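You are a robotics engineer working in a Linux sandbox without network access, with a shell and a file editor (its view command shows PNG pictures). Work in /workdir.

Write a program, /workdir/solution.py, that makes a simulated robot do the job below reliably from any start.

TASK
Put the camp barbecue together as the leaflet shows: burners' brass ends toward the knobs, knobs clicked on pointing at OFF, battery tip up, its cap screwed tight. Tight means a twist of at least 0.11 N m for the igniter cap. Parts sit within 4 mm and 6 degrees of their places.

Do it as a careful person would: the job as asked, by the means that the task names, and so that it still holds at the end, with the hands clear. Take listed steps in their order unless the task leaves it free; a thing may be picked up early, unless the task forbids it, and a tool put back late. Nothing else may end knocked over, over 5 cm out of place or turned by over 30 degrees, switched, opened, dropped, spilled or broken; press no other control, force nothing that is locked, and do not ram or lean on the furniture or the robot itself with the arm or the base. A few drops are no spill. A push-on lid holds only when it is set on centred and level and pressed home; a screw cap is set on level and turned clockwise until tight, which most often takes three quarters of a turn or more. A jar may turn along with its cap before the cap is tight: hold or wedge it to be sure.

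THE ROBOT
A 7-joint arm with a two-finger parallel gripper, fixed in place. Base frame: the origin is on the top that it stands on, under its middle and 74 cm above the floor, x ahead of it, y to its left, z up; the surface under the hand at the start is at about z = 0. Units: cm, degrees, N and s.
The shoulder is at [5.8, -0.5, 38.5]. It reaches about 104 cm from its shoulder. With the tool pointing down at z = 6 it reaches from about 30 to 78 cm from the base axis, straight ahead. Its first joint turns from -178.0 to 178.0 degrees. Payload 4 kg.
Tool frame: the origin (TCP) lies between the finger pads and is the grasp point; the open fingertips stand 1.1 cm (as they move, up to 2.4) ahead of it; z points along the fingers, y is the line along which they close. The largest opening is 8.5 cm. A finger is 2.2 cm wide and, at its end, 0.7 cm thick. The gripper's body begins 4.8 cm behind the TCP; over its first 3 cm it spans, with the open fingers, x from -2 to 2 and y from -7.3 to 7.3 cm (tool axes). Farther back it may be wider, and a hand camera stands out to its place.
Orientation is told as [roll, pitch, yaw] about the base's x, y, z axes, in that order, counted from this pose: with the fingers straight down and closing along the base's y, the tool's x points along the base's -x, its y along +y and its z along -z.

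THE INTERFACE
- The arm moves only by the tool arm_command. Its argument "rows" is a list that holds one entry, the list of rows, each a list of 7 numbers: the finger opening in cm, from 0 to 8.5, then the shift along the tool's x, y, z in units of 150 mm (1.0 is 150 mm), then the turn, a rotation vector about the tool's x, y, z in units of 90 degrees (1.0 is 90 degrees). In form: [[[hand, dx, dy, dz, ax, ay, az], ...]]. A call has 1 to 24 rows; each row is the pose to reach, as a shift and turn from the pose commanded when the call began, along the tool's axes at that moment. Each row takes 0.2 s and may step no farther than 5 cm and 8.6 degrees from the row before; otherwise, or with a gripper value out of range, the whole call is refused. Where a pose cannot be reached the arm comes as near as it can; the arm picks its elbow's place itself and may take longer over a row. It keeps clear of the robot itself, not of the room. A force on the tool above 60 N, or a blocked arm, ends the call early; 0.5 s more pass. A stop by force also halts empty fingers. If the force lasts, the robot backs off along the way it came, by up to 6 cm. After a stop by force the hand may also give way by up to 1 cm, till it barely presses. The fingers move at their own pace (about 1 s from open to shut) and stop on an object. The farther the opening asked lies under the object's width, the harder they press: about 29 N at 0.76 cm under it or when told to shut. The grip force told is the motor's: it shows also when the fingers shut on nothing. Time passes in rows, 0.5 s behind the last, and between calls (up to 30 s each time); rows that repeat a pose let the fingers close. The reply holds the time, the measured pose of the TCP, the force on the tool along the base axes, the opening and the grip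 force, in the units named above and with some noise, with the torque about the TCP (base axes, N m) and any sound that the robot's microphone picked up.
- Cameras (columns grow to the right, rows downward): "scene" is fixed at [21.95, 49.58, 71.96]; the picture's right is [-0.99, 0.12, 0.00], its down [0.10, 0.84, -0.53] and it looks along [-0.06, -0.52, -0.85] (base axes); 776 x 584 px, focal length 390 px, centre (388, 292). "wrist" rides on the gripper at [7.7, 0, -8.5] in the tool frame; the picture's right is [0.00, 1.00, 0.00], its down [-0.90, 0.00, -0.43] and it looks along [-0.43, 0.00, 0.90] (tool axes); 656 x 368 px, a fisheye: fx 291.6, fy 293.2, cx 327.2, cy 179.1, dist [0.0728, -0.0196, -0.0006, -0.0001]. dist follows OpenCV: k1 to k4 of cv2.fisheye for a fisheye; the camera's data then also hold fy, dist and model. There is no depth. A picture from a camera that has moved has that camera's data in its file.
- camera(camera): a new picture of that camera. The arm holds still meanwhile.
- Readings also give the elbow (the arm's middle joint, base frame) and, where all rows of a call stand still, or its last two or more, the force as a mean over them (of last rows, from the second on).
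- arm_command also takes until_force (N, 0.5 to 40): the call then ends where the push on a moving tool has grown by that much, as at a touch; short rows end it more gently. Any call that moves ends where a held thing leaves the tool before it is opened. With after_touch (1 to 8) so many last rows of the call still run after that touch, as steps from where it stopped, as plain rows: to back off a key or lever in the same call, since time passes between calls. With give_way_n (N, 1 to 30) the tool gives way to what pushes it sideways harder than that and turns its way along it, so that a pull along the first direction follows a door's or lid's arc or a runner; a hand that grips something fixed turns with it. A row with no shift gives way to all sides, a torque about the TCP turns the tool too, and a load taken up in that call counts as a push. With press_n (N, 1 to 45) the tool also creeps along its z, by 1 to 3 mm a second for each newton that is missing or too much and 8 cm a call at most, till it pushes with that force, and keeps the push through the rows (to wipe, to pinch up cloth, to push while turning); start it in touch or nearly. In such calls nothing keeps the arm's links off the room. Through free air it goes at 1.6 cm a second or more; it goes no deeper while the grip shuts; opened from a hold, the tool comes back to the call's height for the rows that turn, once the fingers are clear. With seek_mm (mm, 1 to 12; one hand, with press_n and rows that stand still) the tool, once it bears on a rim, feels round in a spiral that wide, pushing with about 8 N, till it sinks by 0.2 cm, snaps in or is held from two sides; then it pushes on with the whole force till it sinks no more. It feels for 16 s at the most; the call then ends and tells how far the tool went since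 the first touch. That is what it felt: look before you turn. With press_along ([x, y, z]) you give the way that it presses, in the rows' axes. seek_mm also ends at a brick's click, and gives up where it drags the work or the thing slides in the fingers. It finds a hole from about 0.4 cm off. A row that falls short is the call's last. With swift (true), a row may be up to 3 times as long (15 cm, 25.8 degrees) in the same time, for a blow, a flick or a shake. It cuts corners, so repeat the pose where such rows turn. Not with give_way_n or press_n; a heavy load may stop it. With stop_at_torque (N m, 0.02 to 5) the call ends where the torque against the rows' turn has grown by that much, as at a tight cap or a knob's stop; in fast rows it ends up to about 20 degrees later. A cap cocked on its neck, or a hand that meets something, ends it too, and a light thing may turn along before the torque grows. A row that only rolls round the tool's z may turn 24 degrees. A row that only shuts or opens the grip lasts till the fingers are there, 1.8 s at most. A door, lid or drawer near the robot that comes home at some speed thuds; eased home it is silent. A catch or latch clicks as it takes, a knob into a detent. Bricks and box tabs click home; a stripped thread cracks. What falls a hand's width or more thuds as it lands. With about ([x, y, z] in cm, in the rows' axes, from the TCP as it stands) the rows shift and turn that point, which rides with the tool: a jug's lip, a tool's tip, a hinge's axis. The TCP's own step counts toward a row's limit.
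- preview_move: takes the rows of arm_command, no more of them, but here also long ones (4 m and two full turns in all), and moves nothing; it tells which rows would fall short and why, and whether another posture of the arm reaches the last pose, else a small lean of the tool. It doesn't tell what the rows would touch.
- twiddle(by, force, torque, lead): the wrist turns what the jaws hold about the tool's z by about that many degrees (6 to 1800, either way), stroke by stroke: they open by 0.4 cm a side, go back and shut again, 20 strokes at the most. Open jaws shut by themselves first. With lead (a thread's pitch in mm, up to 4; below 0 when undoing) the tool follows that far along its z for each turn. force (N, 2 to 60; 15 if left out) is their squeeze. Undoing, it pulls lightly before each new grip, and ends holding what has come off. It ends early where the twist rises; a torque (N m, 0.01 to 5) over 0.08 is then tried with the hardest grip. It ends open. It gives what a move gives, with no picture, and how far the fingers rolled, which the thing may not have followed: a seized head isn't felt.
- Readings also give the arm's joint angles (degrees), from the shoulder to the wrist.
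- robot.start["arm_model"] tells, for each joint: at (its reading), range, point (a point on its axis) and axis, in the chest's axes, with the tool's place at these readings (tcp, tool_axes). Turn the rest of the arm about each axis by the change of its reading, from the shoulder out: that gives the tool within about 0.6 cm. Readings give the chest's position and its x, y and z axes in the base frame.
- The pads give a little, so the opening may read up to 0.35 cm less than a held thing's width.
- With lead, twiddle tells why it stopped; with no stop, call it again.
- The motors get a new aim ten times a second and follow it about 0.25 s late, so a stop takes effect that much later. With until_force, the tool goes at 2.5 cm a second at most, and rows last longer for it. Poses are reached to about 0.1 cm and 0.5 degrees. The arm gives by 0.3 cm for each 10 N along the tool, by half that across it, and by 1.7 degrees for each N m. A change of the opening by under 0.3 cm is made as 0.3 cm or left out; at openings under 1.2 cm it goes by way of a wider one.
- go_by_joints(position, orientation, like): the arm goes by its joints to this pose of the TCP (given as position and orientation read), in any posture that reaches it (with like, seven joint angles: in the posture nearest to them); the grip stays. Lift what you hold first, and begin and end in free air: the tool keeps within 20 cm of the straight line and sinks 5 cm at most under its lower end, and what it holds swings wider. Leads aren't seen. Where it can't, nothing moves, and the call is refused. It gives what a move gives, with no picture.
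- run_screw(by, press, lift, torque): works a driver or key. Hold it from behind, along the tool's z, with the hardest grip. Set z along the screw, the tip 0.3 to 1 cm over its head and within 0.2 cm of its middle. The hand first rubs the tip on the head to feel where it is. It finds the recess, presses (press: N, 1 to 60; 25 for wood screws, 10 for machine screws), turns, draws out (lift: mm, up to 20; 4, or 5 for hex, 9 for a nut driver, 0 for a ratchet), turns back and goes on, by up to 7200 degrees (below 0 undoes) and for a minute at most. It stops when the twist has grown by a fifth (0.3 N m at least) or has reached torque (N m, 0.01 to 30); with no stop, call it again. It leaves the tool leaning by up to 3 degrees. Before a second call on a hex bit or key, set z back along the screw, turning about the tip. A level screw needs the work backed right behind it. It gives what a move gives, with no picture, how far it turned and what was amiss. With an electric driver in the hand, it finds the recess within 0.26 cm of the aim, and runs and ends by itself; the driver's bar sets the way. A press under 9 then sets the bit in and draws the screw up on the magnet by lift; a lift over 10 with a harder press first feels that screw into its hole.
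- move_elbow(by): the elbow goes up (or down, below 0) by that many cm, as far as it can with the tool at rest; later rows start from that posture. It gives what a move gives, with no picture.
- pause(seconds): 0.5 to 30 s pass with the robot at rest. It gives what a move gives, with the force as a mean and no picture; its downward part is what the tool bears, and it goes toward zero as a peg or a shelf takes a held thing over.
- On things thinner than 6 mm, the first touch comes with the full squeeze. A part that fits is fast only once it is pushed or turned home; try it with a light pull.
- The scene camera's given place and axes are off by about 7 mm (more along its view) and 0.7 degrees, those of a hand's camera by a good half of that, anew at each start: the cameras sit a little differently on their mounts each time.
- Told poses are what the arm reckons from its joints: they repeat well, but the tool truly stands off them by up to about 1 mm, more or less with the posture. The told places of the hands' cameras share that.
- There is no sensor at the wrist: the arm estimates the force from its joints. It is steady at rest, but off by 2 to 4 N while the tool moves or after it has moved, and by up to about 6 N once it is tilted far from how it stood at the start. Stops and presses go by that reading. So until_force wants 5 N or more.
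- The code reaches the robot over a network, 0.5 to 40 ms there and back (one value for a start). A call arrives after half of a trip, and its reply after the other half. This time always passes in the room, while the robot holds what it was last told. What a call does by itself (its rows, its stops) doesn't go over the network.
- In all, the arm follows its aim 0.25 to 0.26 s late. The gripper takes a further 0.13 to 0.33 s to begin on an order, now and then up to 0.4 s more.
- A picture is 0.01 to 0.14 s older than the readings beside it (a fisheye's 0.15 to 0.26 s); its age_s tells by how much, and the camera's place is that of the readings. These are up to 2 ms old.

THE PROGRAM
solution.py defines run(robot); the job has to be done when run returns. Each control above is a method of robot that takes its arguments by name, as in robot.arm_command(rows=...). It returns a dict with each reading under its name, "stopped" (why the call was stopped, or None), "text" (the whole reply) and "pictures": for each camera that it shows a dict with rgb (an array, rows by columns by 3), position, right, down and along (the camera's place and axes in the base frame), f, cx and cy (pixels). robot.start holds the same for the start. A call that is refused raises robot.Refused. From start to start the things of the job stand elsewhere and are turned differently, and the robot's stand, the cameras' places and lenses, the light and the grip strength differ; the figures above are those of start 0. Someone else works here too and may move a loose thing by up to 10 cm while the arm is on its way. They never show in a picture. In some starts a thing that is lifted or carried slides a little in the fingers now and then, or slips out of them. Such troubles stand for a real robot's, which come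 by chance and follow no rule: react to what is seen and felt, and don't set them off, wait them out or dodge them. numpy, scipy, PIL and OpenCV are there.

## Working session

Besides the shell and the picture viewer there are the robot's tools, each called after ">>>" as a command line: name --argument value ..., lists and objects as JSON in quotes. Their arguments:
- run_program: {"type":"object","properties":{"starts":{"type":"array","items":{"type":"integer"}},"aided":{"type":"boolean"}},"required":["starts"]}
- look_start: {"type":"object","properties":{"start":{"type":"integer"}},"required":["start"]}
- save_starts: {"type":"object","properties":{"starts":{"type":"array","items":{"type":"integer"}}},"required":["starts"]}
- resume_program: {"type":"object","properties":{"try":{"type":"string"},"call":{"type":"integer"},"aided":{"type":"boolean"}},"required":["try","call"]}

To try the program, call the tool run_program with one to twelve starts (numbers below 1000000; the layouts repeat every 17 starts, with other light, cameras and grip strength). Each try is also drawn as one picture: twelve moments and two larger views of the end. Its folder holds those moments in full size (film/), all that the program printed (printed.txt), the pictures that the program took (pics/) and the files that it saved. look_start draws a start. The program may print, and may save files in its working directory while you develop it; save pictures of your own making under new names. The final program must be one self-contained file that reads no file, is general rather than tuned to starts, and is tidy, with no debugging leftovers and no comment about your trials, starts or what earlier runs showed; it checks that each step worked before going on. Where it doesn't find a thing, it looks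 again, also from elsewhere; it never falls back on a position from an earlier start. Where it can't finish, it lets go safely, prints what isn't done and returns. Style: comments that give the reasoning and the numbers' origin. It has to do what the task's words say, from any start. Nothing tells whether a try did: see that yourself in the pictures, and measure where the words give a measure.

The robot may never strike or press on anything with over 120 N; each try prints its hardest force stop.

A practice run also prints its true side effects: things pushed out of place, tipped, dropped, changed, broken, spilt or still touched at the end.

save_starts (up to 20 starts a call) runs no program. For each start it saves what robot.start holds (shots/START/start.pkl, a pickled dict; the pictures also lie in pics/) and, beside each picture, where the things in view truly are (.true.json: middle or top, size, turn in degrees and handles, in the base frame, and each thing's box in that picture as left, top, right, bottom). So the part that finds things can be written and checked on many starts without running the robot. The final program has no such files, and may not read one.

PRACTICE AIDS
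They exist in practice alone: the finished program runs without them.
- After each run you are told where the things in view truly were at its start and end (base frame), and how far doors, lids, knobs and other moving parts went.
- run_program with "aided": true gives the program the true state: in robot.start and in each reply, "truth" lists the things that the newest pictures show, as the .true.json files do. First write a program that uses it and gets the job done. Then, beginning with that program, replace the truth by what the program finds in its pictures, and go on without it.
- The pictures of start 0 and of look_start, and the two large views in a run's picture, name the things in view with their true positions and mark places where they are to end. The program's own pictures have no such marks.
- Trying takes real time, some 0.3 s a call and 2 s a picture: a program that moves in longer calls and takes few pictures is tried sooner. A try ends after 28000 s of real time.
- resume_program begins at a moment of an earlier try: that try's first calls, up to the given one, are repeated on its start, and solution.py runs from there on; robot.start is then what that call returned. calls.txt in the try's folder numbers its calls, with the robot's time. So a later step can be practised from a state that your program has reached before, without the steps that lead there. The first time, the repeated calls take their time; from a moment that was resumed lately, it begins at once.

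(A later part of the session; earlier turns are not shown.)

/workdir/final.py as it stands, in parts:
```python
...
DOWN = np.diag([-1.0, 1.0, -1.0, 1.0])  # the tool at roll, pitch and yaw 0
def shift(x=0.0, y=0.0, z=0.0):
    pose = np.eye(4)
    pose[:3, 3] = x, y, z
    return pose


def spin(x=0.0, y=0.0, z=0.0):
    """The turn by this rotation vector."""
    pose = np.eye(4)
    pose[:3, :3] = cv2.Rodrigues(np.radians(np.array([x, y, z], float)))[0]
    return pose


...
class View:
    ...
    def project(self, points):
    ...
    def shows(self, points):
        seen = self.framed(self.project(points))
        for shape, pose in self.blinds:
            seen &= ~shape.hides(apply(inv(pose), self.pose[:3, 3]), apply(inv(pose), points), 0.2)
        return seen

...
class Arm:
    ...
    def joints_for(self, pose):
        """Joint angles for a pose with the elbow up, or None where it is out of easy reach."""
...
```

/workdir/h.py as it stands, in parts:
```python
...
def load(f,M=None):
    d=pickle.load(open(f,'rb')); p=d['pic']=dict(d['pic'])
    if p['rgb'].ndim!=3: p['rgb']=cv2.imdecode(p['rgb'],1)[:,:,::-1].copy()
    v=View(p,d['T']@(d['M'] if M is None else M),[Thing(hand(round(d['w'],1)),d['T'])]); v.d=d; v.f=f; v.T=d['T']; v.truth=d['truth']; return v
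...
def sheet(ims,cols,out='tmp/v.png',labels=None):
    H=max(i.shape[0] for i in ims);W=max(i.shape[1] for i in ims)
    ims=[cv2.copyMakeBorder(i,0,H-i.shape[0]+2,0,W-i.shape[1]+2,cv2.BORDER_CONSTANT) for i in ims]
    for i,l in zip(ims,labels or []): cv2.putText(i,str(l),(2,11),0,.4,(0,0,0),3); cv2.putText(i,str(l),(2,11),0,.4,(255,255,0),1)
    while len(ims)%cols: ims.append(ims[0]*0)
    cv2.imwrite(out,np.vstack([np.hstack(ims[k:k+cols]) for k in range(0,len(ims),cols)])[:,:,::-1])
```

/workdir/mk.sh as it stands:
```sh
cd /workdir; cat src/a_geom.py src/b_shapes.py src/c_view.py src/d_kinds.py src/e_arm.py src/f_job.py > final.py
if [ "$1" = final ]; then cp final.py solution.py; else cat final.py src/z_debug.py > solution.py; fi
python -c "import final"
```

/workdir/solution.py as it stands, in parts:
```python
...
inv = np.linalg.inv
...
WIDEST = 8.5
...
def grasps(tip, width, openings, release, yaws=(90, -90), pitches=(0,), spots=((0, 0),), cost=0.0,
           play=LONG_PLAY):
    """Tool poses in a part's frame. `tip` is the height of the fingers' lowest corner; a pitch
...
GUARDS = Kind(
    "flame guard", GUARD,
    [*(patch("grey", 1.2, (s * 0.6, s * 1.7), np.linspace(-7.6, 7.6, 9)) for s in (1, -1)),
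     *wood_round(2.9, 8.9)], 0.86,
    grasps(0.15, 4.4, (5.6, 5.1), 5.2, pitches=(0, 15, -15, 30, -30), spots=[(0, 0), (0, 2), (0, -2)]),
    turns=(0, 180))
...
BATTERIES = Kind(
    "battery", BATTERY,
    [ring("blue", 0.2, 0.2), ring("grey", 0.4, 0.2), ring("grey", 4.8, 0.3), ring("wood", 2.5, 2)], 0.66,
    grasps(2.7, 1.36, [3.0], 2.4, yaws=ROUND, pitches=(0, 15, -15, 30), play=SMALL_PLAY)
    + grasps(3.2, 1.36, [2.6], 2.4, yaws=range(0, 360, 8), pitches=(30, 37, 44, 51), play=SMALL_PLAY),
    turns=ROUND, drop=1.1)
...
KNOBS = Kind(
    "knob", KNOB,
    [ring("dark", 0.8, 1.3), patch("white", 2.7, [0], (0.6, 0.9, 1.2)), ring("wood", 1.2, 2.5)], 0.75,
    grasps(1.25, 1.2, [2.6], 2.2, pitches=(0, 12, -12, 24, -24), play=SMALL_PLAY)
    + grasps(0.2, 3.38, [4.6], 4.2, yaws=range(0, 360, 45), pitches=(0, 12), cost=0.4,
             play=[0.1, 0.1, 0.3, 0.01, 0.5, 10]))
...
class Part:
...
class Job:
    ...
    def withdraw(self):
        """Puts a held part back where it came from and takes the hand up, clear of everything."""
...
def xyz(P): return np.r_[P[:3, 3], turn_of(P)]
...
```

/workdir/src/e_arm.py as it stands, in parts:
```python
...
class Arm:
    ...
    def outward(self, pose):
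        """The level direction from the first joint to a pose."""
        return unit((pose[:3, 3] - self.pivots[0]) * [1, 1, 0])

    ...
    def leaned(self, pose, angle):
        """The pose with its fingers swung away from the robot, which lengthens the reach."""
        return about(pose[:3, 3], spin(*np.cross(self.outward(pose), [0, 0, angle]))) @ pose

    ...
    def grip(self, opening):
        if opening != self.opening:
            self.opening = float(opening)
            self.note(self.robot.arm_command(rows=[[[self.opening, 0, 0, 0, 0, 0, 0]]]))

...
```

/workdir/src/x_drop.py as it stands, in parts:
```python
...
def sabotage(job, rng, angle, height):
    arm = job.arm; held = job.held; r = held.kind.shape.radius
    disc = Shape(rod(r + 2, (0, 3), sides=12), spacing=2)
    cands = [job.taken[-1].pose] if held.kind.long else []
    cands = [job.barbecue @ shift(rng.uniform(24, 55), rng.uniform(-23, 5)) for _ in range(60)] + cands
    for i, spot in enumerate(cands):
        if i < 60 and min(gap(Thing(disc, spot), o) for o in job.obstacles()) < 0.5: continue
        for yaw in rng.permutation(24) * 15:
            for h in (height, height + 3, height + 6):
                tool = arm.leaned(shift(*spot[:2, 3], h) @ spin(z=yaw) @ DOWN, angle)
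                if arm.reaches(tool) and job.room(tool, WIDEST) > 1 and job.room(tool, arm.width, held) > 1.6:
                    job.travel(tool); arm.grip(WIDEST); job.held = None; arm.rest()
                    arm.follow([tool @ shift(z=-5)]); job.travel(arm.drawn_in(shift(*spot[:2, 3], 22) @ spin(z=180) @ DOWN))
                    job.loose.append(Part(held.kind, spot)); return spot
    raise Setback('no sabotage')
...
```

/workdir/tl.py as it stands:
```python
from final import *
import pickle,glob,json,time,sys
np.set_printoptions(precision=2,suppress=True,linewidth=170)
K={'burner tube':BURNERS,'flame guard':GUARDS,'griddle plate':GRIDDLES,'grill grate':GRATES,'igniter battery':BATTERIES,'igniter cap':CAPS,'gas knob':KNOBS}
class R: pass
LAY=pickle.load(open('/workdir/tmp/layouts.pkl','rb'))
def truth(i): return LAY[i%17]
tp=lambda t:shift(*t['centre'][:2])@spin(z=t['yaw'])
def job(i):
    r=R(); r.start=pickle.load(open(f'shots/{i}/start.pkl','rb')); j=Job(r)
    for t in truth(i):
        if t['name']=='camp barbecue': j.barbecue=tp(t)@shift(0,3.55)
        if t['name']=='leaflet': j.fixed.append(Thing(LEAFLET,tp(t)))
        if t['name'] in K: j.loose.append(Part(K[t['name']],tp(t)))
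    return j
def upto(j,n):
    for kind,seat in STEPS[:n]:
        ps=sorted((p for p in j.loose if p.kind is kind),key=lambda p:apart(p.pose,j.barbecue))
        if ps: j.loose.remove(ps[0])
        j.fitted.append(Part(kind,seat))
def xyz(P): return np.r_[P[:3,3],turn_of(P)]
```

>>> run_program --starts '[0,7,11]' --aided true

```text
start 0: the program ran to its end; ended at 430 s after 280 calls; force stops 0; side effects: none; picture: runs/028_start0/film.png
truly, at the start (base frame, cm): camp barbecue middle [46.3, -6.5, 5.5], turned 136.0 degrees; burner tube middle [36.9, 20.3, 0.8], turned 131.0 degrees; burner tube middle [45.3, 29.6, 0.8], turned -137.0 degrees; burner tube middle [34.8, 24.6, 0.8], turned 135.0 degrees; flame guard middle [28.4, 29.4, 1.1], turned 129.0 degrees; flame guard middle [22.5, 33.5, 1.1], turned 133.0 degrees; flame guard middle [9.0, 39.8, 1.1], turned -105.0 degrees; griddle plate middle [72.5, -13.8, 1.1], turned 135.0 degrees; grill grate middle [74.5, -27.3, 0.6], turned 129.0 degrees; grill grate middle [85.2, -40.3, 0.6], turned -105.0 degrees; igniter battery middle [25.0, 12.4, 2.5], turned 77.0 degrees; gas knob middle [70.0, -0.4, 1.4], turned 151.0 degrees; gas knob middle [62.5, 6.1, 1.4], turned 121.0 degrees; gas knob middle [58.5, 11.6, 1.4], turned 149.0 degrees; igniter cap middle [51.4, 17.7, 1.5], turned 66.0 degrees; battery block middle [30.1, 9.6, 1.1], turned 135.0 degrees
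truly, at the end (base frame, cm): camp barbecue middle [46.3, -6.5, 5.5], turned 136.0 degrees; burner tube middle [36.9, 20.3, 0.8], turned 131.0 degrees; burner tube middle [45.5, 29.7, 0.8], turned -135.0 degrees; burner tube middle [34.8, 24.6, 0.8], turned 135.0 degrees; flame guard middle [28.4, 29.3, 1.1], turned 129.0 degrees; flame guard middle [22.5, 33.6, 1.1], turned 133.0 degrees; flame guard middle [9.0, 39.8, 1.1], turned -105.0 degrees; griddle plate middle [72.5, -13.8, 1.1], turned 135.0 degrees; grill grate middle [74.5, -27.3, 0.6], turned 129.0 degrees; grill grate middle [85.2, -40.3, 0.6], turned -105.0 degrees; igniter battery middle [25.1, 12.4, 2.5], turned 77.0 degrees; gas knob middle [70.0, -0.4, 1.4], turned 152.0 degrees; gas knob middle [62.5, 6.2, 1.4], turned 121.0 degrees; gas knob middle [58.5, 11.5, 1.4], turned 149.0 degrees; igniter cap middle [51.5, 17.7, 1.5], turned 66.0 degrees; leaflet middle [51.8, -52.7, 13.3], turned 124.0 degrees
solution.py:630: RuntimeWarning: divide by zero encountered in scalar divide
  joints += step * min(1, 20 / np.abs(step).max())
knob no sabotage
knob no sabotage
knob no sabotage
igniter cap no sabotage
battery no sabotage
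burner no sabotage
burner no sabotage
flame guard no sabotage
flame guard no sabotage

start 7: the program crashed; ended at 272 s after 171 calls; force stops 0; side effects: none; picture: runs/028_start7/film.png
truly, at the start (base frame, cm): camp barbecue middle [46.1, -6.7, 5.5], turned 136.0 degrees; burner tube middle [38.3, 17.9, 0.8], turned 141.0 degrees; burner tube middle [40.0, 33.5, 0.8], turned -143.0 degrees; burner tube middle [28.6, 18.1, 0.8], turned -57.0 degrees; flame guard middle [25.9, 26.8, 1.1], turned 142.0 degrees; flame guard middle [24.0, 34.7, 1.1], turned 135.0 degrees; flame guard middle [8.9, 41.1, 1.1], turned 116.0 degrees; griddle plate middle [67.3, -19.8, 1.1], turned 139.0 degrees; grill grate middle [82.0, -24.6, 0.6], turned 133.0 degrees; grill grate middle [88.2, -37.5, 0.6], turned 150.0 degrees; igniter battery middle [24.4, 5.8, 2.5], turned 155.0 degrees; gas knob middle [68.3, -4.5, 1.4], turned 153.0 degrees; gas knob middle [65.5, 5.8, 1.4], turned 103.0 degrees; gas knob middle [55.3, 12.0, 1.4], turned 180.0 degrees; igniter cap middle [47.8, 17.1, 1.5], turned -95.0 degrees; battery block middle [30.1, 9.6, 1.1], turned 135.0 degrees
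truly, at the end (base frame, cm): camp barbecue middle [46.1, -6.7, 5.5], turned 136.0 degrees; burner tube middle [38.3, 17.9, 0.8], turned 141.0 degrees; burner tube middle [40.0, 33.5, 0.8], turned -143.0 degrees; burner tube middle [28.1, 18.3, 0.8], turned -57.0 degrees; flame guard middle [25.9, 26.8, 1.1], turned 142.0 degrees; flame guard middle [24.0, 34.7, 1.1], turned 135.0 degrees; flame guard middle [8.9, 41.1, 1.1], turned 116.0 degrees; griddle plate middle [67.3, -19.8, 1.1], turned 139.0 degrees; grill grate middle [82.0, -24.6, 0.6], turned 133.0 degrees; grill grate middle [88.2, -37.5, 0.6], turned 150.0 degrees; igniter battery middle [24.5, 5.8, 2.5], turned 155.0 degrees; gas knob middle [68.2, -4.6, 1.4], turned 153.0 degrees; gas knob middle [59.1, 7.7, 1.4], turned 115.0 degrees; gas knob middle [55.4, 12.0, 1.4], turned -179.0 degrees; igniter cap middle [47.8, 17.2, 1.5], turned -95.0 degrees; battery block middle [30.1, 9.6, 1.1], turned 135.0 degrees
knob the fingers did not get hold of the knob
knob no sabotage
knob no sabotage
solution.py:630: RuntimeWarning: divide by zero encountered in scalar divide
  joints += step * min(1, 20 / np.abs(step).max())
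igniter cap no sabotage
battery no sabotage
burner no sabotage
Traceback (most recent call last):
  File "solution.py", line 1269, in run
    job.take(part, grasp); a = rng.uniform(75, 115); spot = sabotage(job, rng, a, 8)
                                                            ~~~~~~~~^^^^^^^^^^^^^^^^
  File "solution.py", line 1259, in sabotage
    raise Setback('no sabotage')
<run_path>.Setback: no sabotage

During handling of the above exception, another exception occurred:

Traceback (most recent call last):
  File "solution.py", line 1275, in run
    print(kind.name, e); job.withdraw()
                         ~~~~~~~~~~~~^^
  File "solution.py", line 1209, in g
    try: r = f(s, *a, **k)
             ~^^^^^^^^^^^^
  File "solution.py", line 1094, in withdraw
    self.travel(tool @ shift(z=-BACK))
    ~~~~~~~~~~~^^^^^^^^^^^^^^^^^^^^^^^
  File "solution.py", line 756, in travel
    arm.follow(path + [goal], step=2 if self.held else 4)
    ~~~~~~~~~~^^^^^^^^^^^^^^^^^^^^^^^^^^^^^^^^^^^^^^^^^^^
  File "solution.py", line 1236, in g
    a0 = s.aim; r = f(s, *a, **k)
                    ~^^^^^^^^^^^^
  File "solution.py", line 660, in follow
    raise Setback(stopped or "the arm fell short of its aim")
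<run_path>.Setback: stopped in row 5: the held thing left the tool; the commanded pose is now the measured one

start 11: the program ran to its end; ended at 498 s after 278 calls; force stops 0; side effects: none; picture: runs/028_start11/film.png
truly, at the start (base frame, cm): camp barbecue middle [46.6, 0.3, 5.5], turned 135.0 degrees; burner tube middle [41.4, 24.4, 0.8], turned 137.0 degrees; burner tube middle [38.3, 29.2, 0.8], turned 139.0 degrees; burner tube middle [32.8, 31.6, 0.8], turned 131.0 degrees; flame guard middle [27.5, 35.4, 1.1], turned 128.0 degrees; flame guard middle [24.0, 41.8, 1.1], turned 135.0 degrees; flame guard middle [18.8, 55.9, 1.1], turned 23.0 degrees; griddle plate middle [73.2, -5.9, 1.1], turned 134.0 degrees; grill grate middle [78.7, -16.7, 0.6], turned 132.0 degrees; grill grate middle [90.6, -32.5, 0.6], turned 78.0 degrees; igniter battery middle [26.3, 9.4, 2.5], turned -104.0 degrees; gas knob middle [69.5, 8.2, 1.4], turned 13.0 degrees; gas knob middle [61.2, 10.4, 1.4], turned 153.0 degrees; gas knob middle [58.5, 16.9, 1.4], turned 159.0 degrees; igniter cap middle [48.5, 21.8, 1.5], turned 45.0 degrees; battery block middle [30.1, 16.6, 1.1], turned 135.0 degrees
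truly, at the end (base frame, cm): camp barbecue middle [46.6, 0.3, 5.5], turned 135.0 degrees; burner tube middle [41.4, 24.4, 0.8], turned 137.0 degrees; burner tube middle [38.1, 29.4, 0.8], turned 137.0 degrees; burner tube middle [28.5, 25.2, 0.8], turned 130.0 degrees; flame guard middle [27.7, 35.2, 1.1], turned 128.0 degrees; flame guard middle [23.9, 41.9, 1.1], turned 135.0 degrees; flame guard middle [18.8, 55.9, 1.1], turned 23.0 degrees; griddle plate middle [73.2, -5.9, 1.1], turned 134.0 degrees; grill grate middle [78.7, -16.7, 0.6], turned 132.0 degrees; grill grate middle [90.6, -32.5, 0.6], turned 78.0 degrees; igniter battery middle [26.4, 9.4, 2.5], turned -104.0 degrees; gas knob middle [69.6, 8.3, 1.4], turned 15.0 degrees; gas knob middle [61.2, 10.4, 1.4], turned 155.0 degrees; gas knob middle [58.3, 16.9, 1.4], turned 160.0 degrees; igniter cap middle [48.4, 21.9, 1.5], turned 45.0 degrees; leaflet middle [60.2, -43.5, 13.3], turned 142.0 degrees
knob no sabotage
solution.py:630: RuntimeWarning: divide by zero encountered in scalar divide
  joints += step * min(1, 20 / np.abs(step).max())
knob no sabotage
knob no sabotage
igniter cap no sabotage
battery no sabotage
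burner no sabotage
burner the fingers did not get hold of the burner
flame guard no sabotage
flame guard no sabotage
```

```bash
cd /workdir; cat > tmp/a.py <<'E'
import sys; sys.path.insert(0,'/workdir')
from h import *
j=job(0); a=j.arm; print(j.robot.start['arm_model']['range'],a.limits,a.wrist,a.pivots[1])
for z,p in ((2,45),(2,55),(12,70),(8,90)):
  print('z',z,'pitch',p)
  for r in (30,36,42,48,54,60,66,72):
    o=[]
    for d in range(0,181,20):
      T=shift(r,0,z)@spin(z=d)@spin(y=-p)
      q=[a.joints_for(T@spin(z=yaw)@DOWN) for yaw in (0,180,90)]
      o.append(''.join('.' if k is None else 'X' for k in q))
    print('  ',r,*o)
E
python tmp/a.py; grep -B8 "left the tool" runs/028_start7/log.txt | sed 's/  */ /g' | cut -c1-150; tail -3 runs/028_start7/calls.txt
```

```text
[[-175.0, 175.0], [-126.0, 126.0], [-175.0, 175.0], [2.0, 145.0], [-175.0, 175.0], [-117.0, 117.0], [-175.0, 175.0]] [160. 121.  70. 145. 160. 112. 160.] [0, 0, np.float64(-30.95002907914627)] [ 5.79 -0.5  38.48]
z 2 pitch 45
   30 ... ... ... XXX XXX XXX XXX XXX XXX XXX
   36 ... ... ... XXX XXX XXX XXX XXX XXX XXX
   42 ... ... X.X XXX XXX XXX XXX XXX XXX XXX
   48 ... XXX X.X XXX XXX XXX XXX XXX XXX XXX
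   54 XXX XXX XXX XXX XXX XXX XXX XXX XXX X.X
   60 XXX XXX XXX XXX XXX XXX XXX ... ... ...
   66 XXX XXX XXX XXX XXX XXX ... ... ... ...
   72 XXX XXX XXX XXX XXX ... ... ... ... ...
z 2 pitch 55
   30 ... ... ... XXX XXX XXX XXX XXX XXX XXX
   36 ... ... ... XXX XXX XXX XXX XXX XXX XXX
   42 ... ... XXX XXX XXX XXX XXX XXX XXX XXX
   48 ... ... XXX XXX XXX XXX XXX XXX XXX X.X
   54 XXX XXX X.X XXX XXX XXX XXX X.X ... ...
   60 XXX XXX XXX XXX XXX XXX ... ... ... ...
   66 XXX XXX XXX XXX XXX XXX ... ... ... ...
   72 XXX XXX XXX XXX XXX ... ... ... ... ...
z 12 pitch 70
   30 ... ... ... XXX XXX XXX XXX XXX XXX XXX
   36 ... ... ... XXX XXX XXX XXX XXX XXX XXX
   42 ... ... XXX XXX XXX XXX XXX XXX ... ...
   48 ... ... X.X XXX XXX XXX XXX ... ... ...
   54 ... X.X X.X XXX XXX XXX XXX ... ... ...
   60 XXX X.X X.X XXX XXX XXX ... ... ... ...
   66 XXX XXX XXX XXX XXX ... ... ... ... ...
   72 XXX XXX XXX XXX XXX ... ... ... ... ...
z 8 pitch 90
   30 ... ... XXX XXX XXX XXX XXX XXX XXX ...
   36 ... ... XXX XXX XXX XXX XXX ... ... ...
   42 ... ... XXX XXX XXX XXX X.X ... ... ...
   48 ... ... XXX XXX XXX XXX ... ... ... ...
   54 ... X.. X.X XXX XXX XXX ... ... ... ...
   60 .X. X.X X.X XXX XXX ... ... ... ... ...
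   66 XX. X.X X.X XXX XXX ... ... ... ... ...
   72 XX. X.X XXX XXX ... ... ... ... ... ...
 descend #146 t234 cpu0.0 -0.03 [-0.6, 0.0, -0.7]
 withdraw #149 t238 cpu0.0
 plan #149 t238 cpu0.0 ('burner', array([ 29.9, -9.2, 167.3]), 'w2.2 at[0. 0.] yaw90 tilt0', array([0., 0., 0., 0., 0., 0.]))
 inspect #156 t254 cpu0.2 burner [ 29.8 -9.3 167.2] 
 descend #163 t263 cpu0.0 -0.01 [0.5, -0.7, 0.6]
 truth v22 burner tube [0.04 0.03 0.04] tilt 0
 fit measure_held [ 0.02 0.01 -0.06 -0.14 0.32 0.04] 0.38
 take #168 t267 cpu0.1 2.21 27.1
 171 arm_command {} [28.49, 18.28, 6.39] 0.0 stopped in row 5: the held thing left the tool; the commanded pose is now the measured one 
!! SETBACK withdraw 171 stopped in row 5: the held thing left the tool; the commanded pose is now the measured one [28.49 18.28 6.39] 0.0
169 269.0 s pause
170 270.3 s arm_command
171 271.6 s arm_command
```

```bash
cd /workdir; sed -i 's|joints += step \* min(1, 20 / np.abs(step).max())|joints += step * 20 / max(20, np.abs(step).max())|' src/e_arm.py
python - <<'E'
f='/workdir/src/x_drop.py'; s=open(f).read()
s=s.replace("tool = arm.leaned(shift(*spot[:2, 3], h) @ spin(z=yaw) @ DOWN, angle)","tool = shift(*spot[:2, 3], h) @ spin(*arm.outward(spot) * angle * rng.choice([1, -1])) @ spin(z=yaw) @ DOWN")
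s=s.replace("permutation(24) * 15","permutation(12) * 30").replace("rng.uniform(75, 115)","rng.uniform(70, 105)").replace("(height, height + 3, height + 6)","(height, height + 4)")
s=s.replace("print(kind.name, e); job.withdraw()","print(kind.name, e); job.arm.grip(WIDEST); job.held = None; job.withdraw()")
open(f,'w').write(s)
E
sh mk.sh; cat src/x_drop.py >> solution.py; cat > tmp/a.py <<'E'
import sys; sys.path.insert(0,'/workdir')
from h import *
exec(open('src/x_drop.py').read().split('def examine')[0])
for kind in (KNOBS,BATTERIES,GUARDS):
    j=job(0); p=[p for p in j.loose if p.kind is kind][0]; j.loose.remove(p); j.taken=[p]; j.held=Part(kind,inv(kind.grasps[0].pose)); j.arm.width=kind.grasps[0].width
    def tr(t): print(xyz(t)); raise KeyError
    j.travel=tr; t0=time.time()
    try: sabotage(j,np.random.default_rng(1),95,8)
    except KeyError: print(time.time()-t0)
E
python tmp/a.py
```

```text
[ 7.   30.27 12.   43.96 76.15 45.22]
0.5229742527008057
[ 7.   30.27 12.   43.96 76.15 45.22]
0.5022644996643066
[ 28.4   29.4   12.   -24.76  92.4  -82.58]
0.10391569137573242
```

>>> run_program --starts '[0,11]' --aided true

```text
start 0: the program ran to its end; ended at 517 s after 317 calls; force stops 0; side effects: cb burner1 on the floor; cb cap on the floor; picture: runs/029_start0/film.png
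truly, at the start (base frame, cm): camp barbecue middle [46.3, -6.5, 5.5], turned 136.0 degrees; burner tube middle [36.9, 20.3, 0.8], turned 131.0 degrees; burner tube middle [45.3, 29.6, 0.8], turned -137.0 degrees; burner tube middle [34.8, 24.6, 0.8], turned 135.0 degrees; flame guard middle [28.4, 29.4, 1.1], turned 129.0 degrees; flame guard middle [22.5, 33.5, 1.1], turned 133.0 degrees; flame guard middle [9.0, 39.8, 1.1], turned -105.0 degrees; griddle plate middle [72.5, -13.8, 1.1], turned 135.0 degrees; grill grate middle [74.5, -27.3, 0.6], turned 129.0 degrees; grill grate middle [85.2, -40.3, 0.6], turned -105.0 degrees; igniter battery middle [25.0, 12.4, 2.5], turned 77.0 degrees; gas knob middle [70.0, -0.4, 1.4], turned 151.0 degrees; gas knob middle [62.5, 6.1, 1.4], turned 121.0 degrees; gas knob middle [58.5, 11.6, 1.4], turned 149.0 degrees; igniter cap middle [51.4, 17.7, 1.5], turned 66.0 degrees; battery block middle [30.1, 9.6, 1.1], turned 135.0 degrees
truly, at the end (base frame, cm): camp barbecue middle [38.3, -12.0, 5.5], turned 136.0 degrees; burner tube middle [36.9, 20.3, 0.8], turned 131.0 degrees; burner tube middle [61.1, 61.5, -73.2], turned -93.0 degrees; burner tube middle [25.8, 3.3, 1.0], turned -71.0 degrees; flame guard middle [29.2, 31.5, 2.1], turned -155.0 degrees; flame guard middle [22.5, 33.5, 1.1], turned 133.0 degrees; flame guard middle [17.1, 31.7, 2.5], turned 70.0 degrees; griddle plate middle [72.5, -13.8, 1.1], turned 135.0 degrees; grill grate middle [74.5, -27.3, 0.6], turned 129.0 degrees; grill grate middle [85.2, -40.3, 0.6], turned -105.0 degrees; igniter battery middle [6.1, 20.6, 0.7], turned -133.0 degrees; gas knob middle [72.4, -3.0, 1.4], turned 144.0 degrees; gas knob middle [-3.6, 35.6, 1.4],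 turned -87.0 degrees; gas knob middle [58.4, 11.6, 1.4], turned 150.0 degrees; leaflet middle [51.8, -52.7, 13.3], turned 124.0 degrees
knob no sabotage
knob no sabotage
knob 74 20 108 gas knob [-7.9  9.7  1.4] 0 [0.0, 2.7]
igniter cap 82 25 141 flame guard [ 0.7 -8.6  1.1] 0 [0.0, 2.1]
battery the arm fell short of its aim
burner 78 32 196 burner tube [-10.6  -5.2   0.8] 0 [0.0, 1.6]
burner 81 37 228 burner tube [ 1.5 -3.8  1. ] 141 [-0.3, 2.3]
flame guard 95 42 269 flame guard [-0.6  2.   2.2] 151 [-1.0, 5.4]
flame guard the arm fell short of its aim

start 11: the program crashed; ended at 176 s after 112 calls; force stops 0; side effects: none; picture: runs/029_start11/film.png
truly, at the start (base frame, cm): camp barbecue middle [46.6, 0.3, 5.5], turned 135.0 degrees; burner tube middle [41.4, 24.4, 0.8], turned 137.0 degrees; burner tube middle [38.3, 29.2, 0.8], turned 139.0 degrees; burner tube middle [32.8, 31.6, 0.8], turned 131.0 degrees; flame guard middle [27.5, 35.4, 1.1], turned 128.0 degrees; flame guard middle [24.0, 41.8, 1.1], turned 135.0 degrees; flame guard middle [18.8, 55.9, 1.1], turned 23.0 degrees; griddle plate middle [73.2, -5.9, 1.1], turned 134.0 degrees; grill grate middle [78.7, -16.7, 0.6], turned 132.0 degrees; grill grate middle [90.6, -32.5, 0.6], turned 78.0 degrees; igniter battery middle [26.3, 9.4, 2.5], turned -104.0 degrees; gas knob middle [69.5, 8.2, 1.4], turned 13.0 degrees; gas knob middle [61.2, 10.4, 1.4], turned 153.0 degrees; gas knob middle [58.5, 16.9, 1.4], turned 159.0 degrees; igniter cap middle [48.5, 21.8, 1.5], turned 45.0 degrees; battery block middle [30.1, 16.6, 1.1], turned 135.0 degrees
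truly, at the end (base frame, cm): camp barbecue middle [46.6, 0.3, 5.5], turned 135.0 degrees; burner tube middle [41.4, 24.4, 0.8], turned 137.0 degrees; burner tube middle [38.4, 29.3, 0.8], turned 139.0 degrees; burner tube middle [32.7, 31.7, 0.8], turned 131.0 degrees; flame guard middle [27.5, 35.4, 1.1], turned 128.0 degrees; flame guard middle [24.0, 41.8, 1.1], turned 135.0 degrees; flame guard middle [18.8, 55.9, 1.1], turned 23.0 degrees; griddle plate middle [73.2, -5.9, 1.1], turned 134.0 degrees; grill grate middle [78.7, -16.7, 0.6], turned 132.0 degrees; grill grate middle [90.6, -32.5, 0.6], turned 78.0 degrees; igniter battery middle [26.3, 9.4, 2.5], turned -104.0 degrees; gas knob middle [32.2, 24.6, 1.7], turned -155.0 degrees; gas knob middle [61.2, 10.4, 1.4], turned 153.0 degrees; gas knob middle [10.6, 31.4, 1.4], turned -110.0 degrees; igniter cap middle [48.5, 21.8, 1.5], turned 45.0 degrees; battery block middle [30.1, 16.6, 1.1], turned 135.0 degrees
knob no sabotage
knob 87 18 92 gas knob [4.6 5.8 1.7] 88 [-0.7, 4.2]
knob the arm fell short of its aim
Traceback (most recent call last):
  File "solution.py", line 1269, in run
    job.take(part, grasp); a = rng.uniform(70, 105); spot = sabotage(job, rng, a, 8)
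                                                            ~~~~~~~~^^^^^^^^^^^^^^^^
  File "solution.py", line 1256, in sabotage
    job.travel(tool); arm.grip(WIDEST); job.held = None; arm.rest()
    ~~~~~~~~~~^^^^^^
  File "solution.py", line 756, in travel
    arm.follow(path + [goal], step=2 if self.held else 4)
    ~~~~~~~~~~^^^^^^^^^^^^^^^^^^^^^^^^^^^^^^^^^^^^^^^^^^^
  File "solution.py", line 1236, in g
    a0 = s.aim; r = f(s, *a, **k)
                    ~^^^^^^^^^^^^
  File "solution.py", line 660, in follow
    raise Setback(stopped or "the arm fell short of its aim")
<run_path>.Setback: the arm fell short of its aim

During handling of the above exception, another exception occurred:

Traceback (most recent call last):
  File "solution.py", line 1275, in run
    print(kind.name, e); job.arm.grip(WIDEST); job.held = None; job.withdraw()
                                                                ~~~~~~~~~~~~^^
  File "solution.py", line 1209, in g
    try: r = f(s, *a, **k)
             ~^^^^^^^^^^^^
  File "solution.py", line 1096, in withdraw
    self.let_go(min(max(arm.width + 0.8, 1.3), WIDEST))
    ~~~~~~~~~~~^^^^^^^^^^^^^^^^^^^^^^^^^^^^^^^^^^^^^^^^
  File "solution.py", line 1085, in let_go
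    arm.follow([arm.drawn_in(arm.aim @ shift(z=-BACK))], step=1)
    ~~~~~~~~~~^^^^^^^^^^^^^^^^^^^^^^^^^^^^^^^^^^^^^^^^^^^^^^^^^^
  File "solution.py", line 1236, in g
    a0 = s.aim; r = f(s, *a, **k)
                    ~^^^^^^^^^^^^
  File "solution.py", line 660, in follow
    raise Setback(stopped or "the arm fell short of its aim")
<run_path>.Setback: the arm fell short of its aim
```

```bash
cd /workdir; for r in runs/029_*; do grep -n "SETBACK" $r/log.txt | cut -c1-150; done; sed -n '/^SETB/p' runs/029_start11/err.txt; tail -8 runs/029_start11/err.txt | cut -c1-150; ls runs/029_start11 | head -40 | tr '\n' ' '; grep -n "fell\|short" runs/029_start11/calls.txt | head; awk '$1>=160 && $1<=172' runs/029_start0/err.txt | cut -c1-150
```

```text
24:!! SETBACK withdraw 112 the arm fell short of its aim [11.24 37.4  11.52] 8.48
102 follow descend [0. 0. 0.] err [-0.   -0.    0.08] [-0.3 -0.1 -0.2] [ 10  61 -13  83  20  38  37] 157.2 
103 grip take [0. 0. 0.] err [-0.   -0.    0.08] [-0.3 -0.1 -0.2] [ 10  61 -13  83  20  38  37] 158.6 
104 follow take [-0.  -0.   3.5] err [-0.01 -0.01  0.07] [-0.3 -0.1 -0.2] [ 10  57 -14  84  19  42  38] 159.9 
105 rest look [0. 0. 0.] err [-0.02 -0.01  0.03] [-0.3 -0.1 -0.2] [ 10  57 -14  84  19  42  38] 160.9 
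107 follow take [ 0. -0.  0.] err [-0.01 -0.01  0.04] [-0.3 -0.1 -0.2] [ 10  57 -14  84  19  42  38] 161.8 
110 grip run [0. 0. 0.] err [ 0.02  0.   -0.01] [ 0.   0.  -0.1] [ 108   90  -15   78   61  113 -103] 174.1 
111 rest withdraw [0. 0. 0.] err [0.02 0.   0.  ] [ 0.   0.  -0.1] [ 108   90  -15   78   61  113 -103] 175.2 
111 grip let_go [0. 0. 0.] err [0.02 0.   0.  ] [ 0.   0.  -0.1] [ 108   90  -15   78   61  113 -103] 175.2 
calls.txt err.txt film film.png log.txt pics printed.txt solution.py v001_measure_barbecue.pkl v002_measure_barbecue.pkl v003_measure_barbecue.pkl v004_measure_barbecue.pkl v005_survey.pkl v006_survey.pkl v007_survey.pkl v008_survey.pkl v009_survey.pkl v010_survey.pkl v011_survey.pkl v012_inspect.pkl v013_take.pkl v014_inspect.pkl v015_take.pkl v016_examine.pkl v017_examine.pkl v018_examine.pkl v019_inspect.pkl v020_take.pkl 160 rest withdraw [0. 0. 0.] err [ 0.01  0.   -0.02] [0. 0. 0.] [ 108   78  -30  104   54  107 -159] 241.1 
160 grip let_go [0. 0. 0.] err [ 0.01  0.   -0.02] [0. 0. 0.] [ 108   78  -30  104   54  107 -159] 241.1 
161 follow let_go [-3.4  0.5  0.4] err [ 0.05 -0.04 -0.  ] [ 0.   0.  -0.1] [ 108   81  -36  100   54  114 -161] 242.4 
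162 follow withdraw [ 0.  -0.   4.9] err [ 0.02 -0.07  0.03] [-0.   0.2  0. ] [ 108   74  -37  103   51  115 -159] 243.3 
162 grip look_from [0. 0. 0.] err [ 0.02 -0.07  0.03] [-0.   0.2  0. ] [ 108   74  -37  103   51  115 -159] 243.3 
164 follow travel [38.8  1.7 -7.3] err [ 0.03 -0.03 -0.07] [0.  0.3 0.1] [  0  74 -80  94  74  79  42] 252.3 
165 raise_elbow look_from [0. 0. 0.] err [ 0.01 -0.01 -0.07] [0.1 0.2 0.1] [34 43 -5 96  5 41 92] 255.7 
166 rest look [0. 0. 0.] err [ 0.01 -0.02 -0.08] [0.  0.3 0.1] [34 43 -5 96  5 41 92] 256.7 
168 grip take [0. 0. 0.] err [ 0.01 -0.02 -0.09] [0.  0.3 0.1] [34 43 -5 96  5 41 92] 258.4 
169 follow travel [ 0.2  0.1 -8.5] err [-0.06 -0.02 -0.07] [ 0.1  0.  -0.2] [34 53 -4 97  6 30 94] 260.1 
170 follow settle [ 0. -0. -0.] err [-0.04 -0.02 -0.07] [ 0.1  0.  -0.2] [34 53 -4 97  6 30 94] 260.8 
171 rest settle [0. 0. 0.] err [-0.04 -0.02 -0.07] [ 0.1  0.  -0.2] [34 53 -4 97  6 30 94] 261.9 
172 follow settle [0.  0.  0.1] err [ 0.07 -0.05 -0.01] [0.1 0.  0.3] [34 53 -4 97  6 31 94] 262.7 
```

View /workdir/runs/029_start11/film.png

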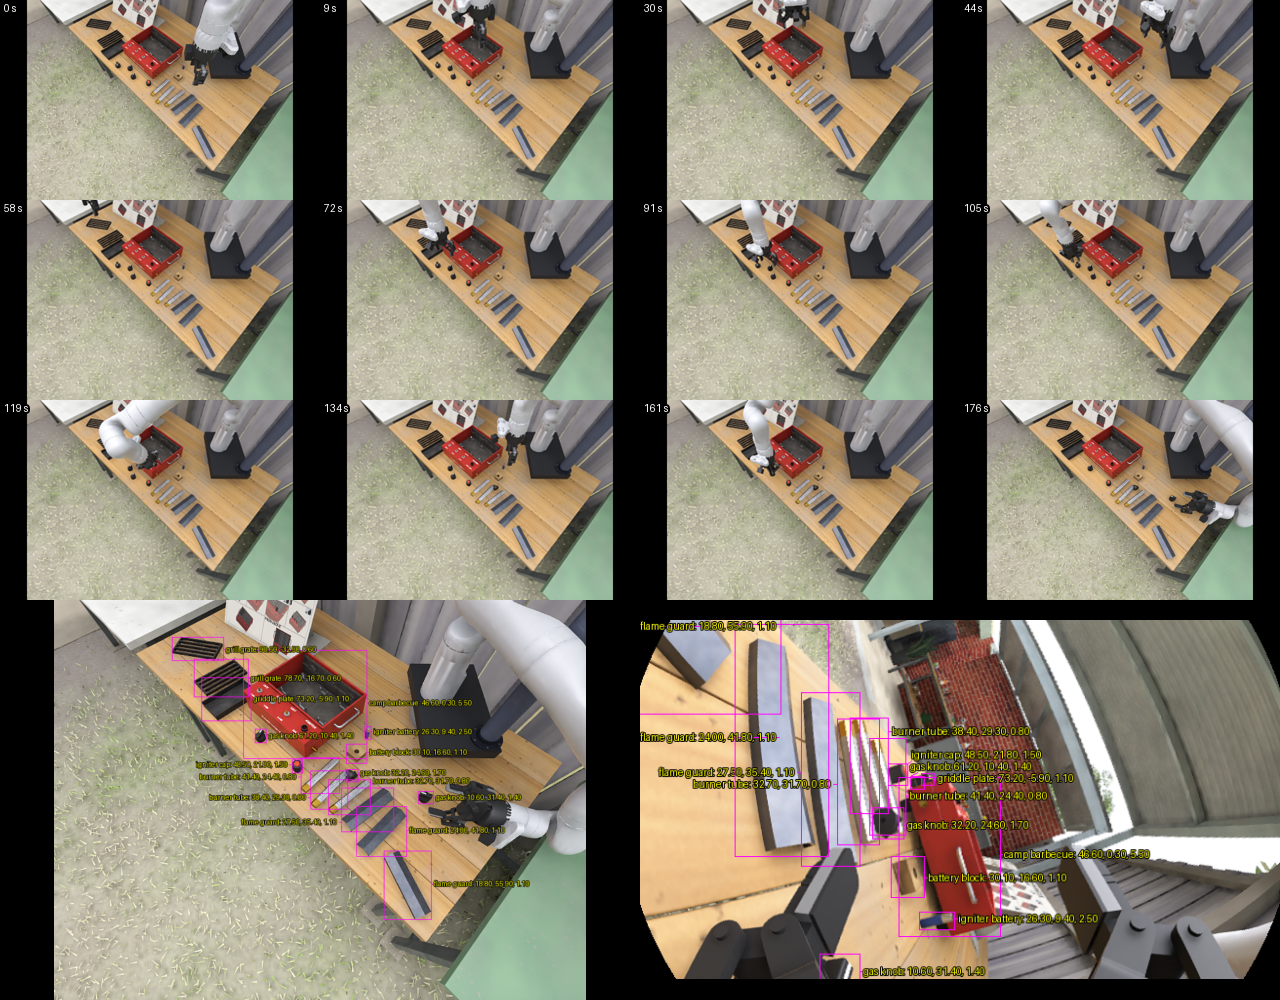

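```bash
cd /workdir; cat > tmp/a.py <<'E'
import sys; sys.path.insert(0,'/workdir')
from h import *
ims=[];L=[]
for r in sorted(glob.glob('runs/029_*')):
  seen={}
  for f in sorted(glob.glob(r+'/v*.pkl')):
    d=pickle.load(open(f,'rb'))
    if d['held']: continue
    for t in d['truth']:
        if t['tilt']>20 and 0<t['centre'][2]<4:
            seen.setdefault((t['name'],t['tilt']//10),[]).append((np.linalg.norm((d['T']@d['M'])[:3,3]-t['centre']),f,t))
  for k,l in seen.items():
    n=0
    for dist,f,t in sorted(l,key=lambda x:x[0]):
        v=load(f); c=np.array(t['centre'])
        if not v.shows(c[None])[0]: continue
        h=int((9 if 'tube' in k[0] or 'guard' in k[0] else 3.5)*292/dist); p=v.project(c)
        ims.append(cv2.resize(cv2.getRectSubPix(v.picture['rgb'],(2*h,2*h),tuple(p)),(240,240),interpolation=cv2.INTER_CUBIC)); L.append(f'{k[0][-6:]} {t["tilt"]} d{dist:.0f} {f[-18:-4]}'); n+=1
        if n==3: break
sheet(ims,6,labels=L)
E
python tmp/a.py
```

```text
(no output)
```

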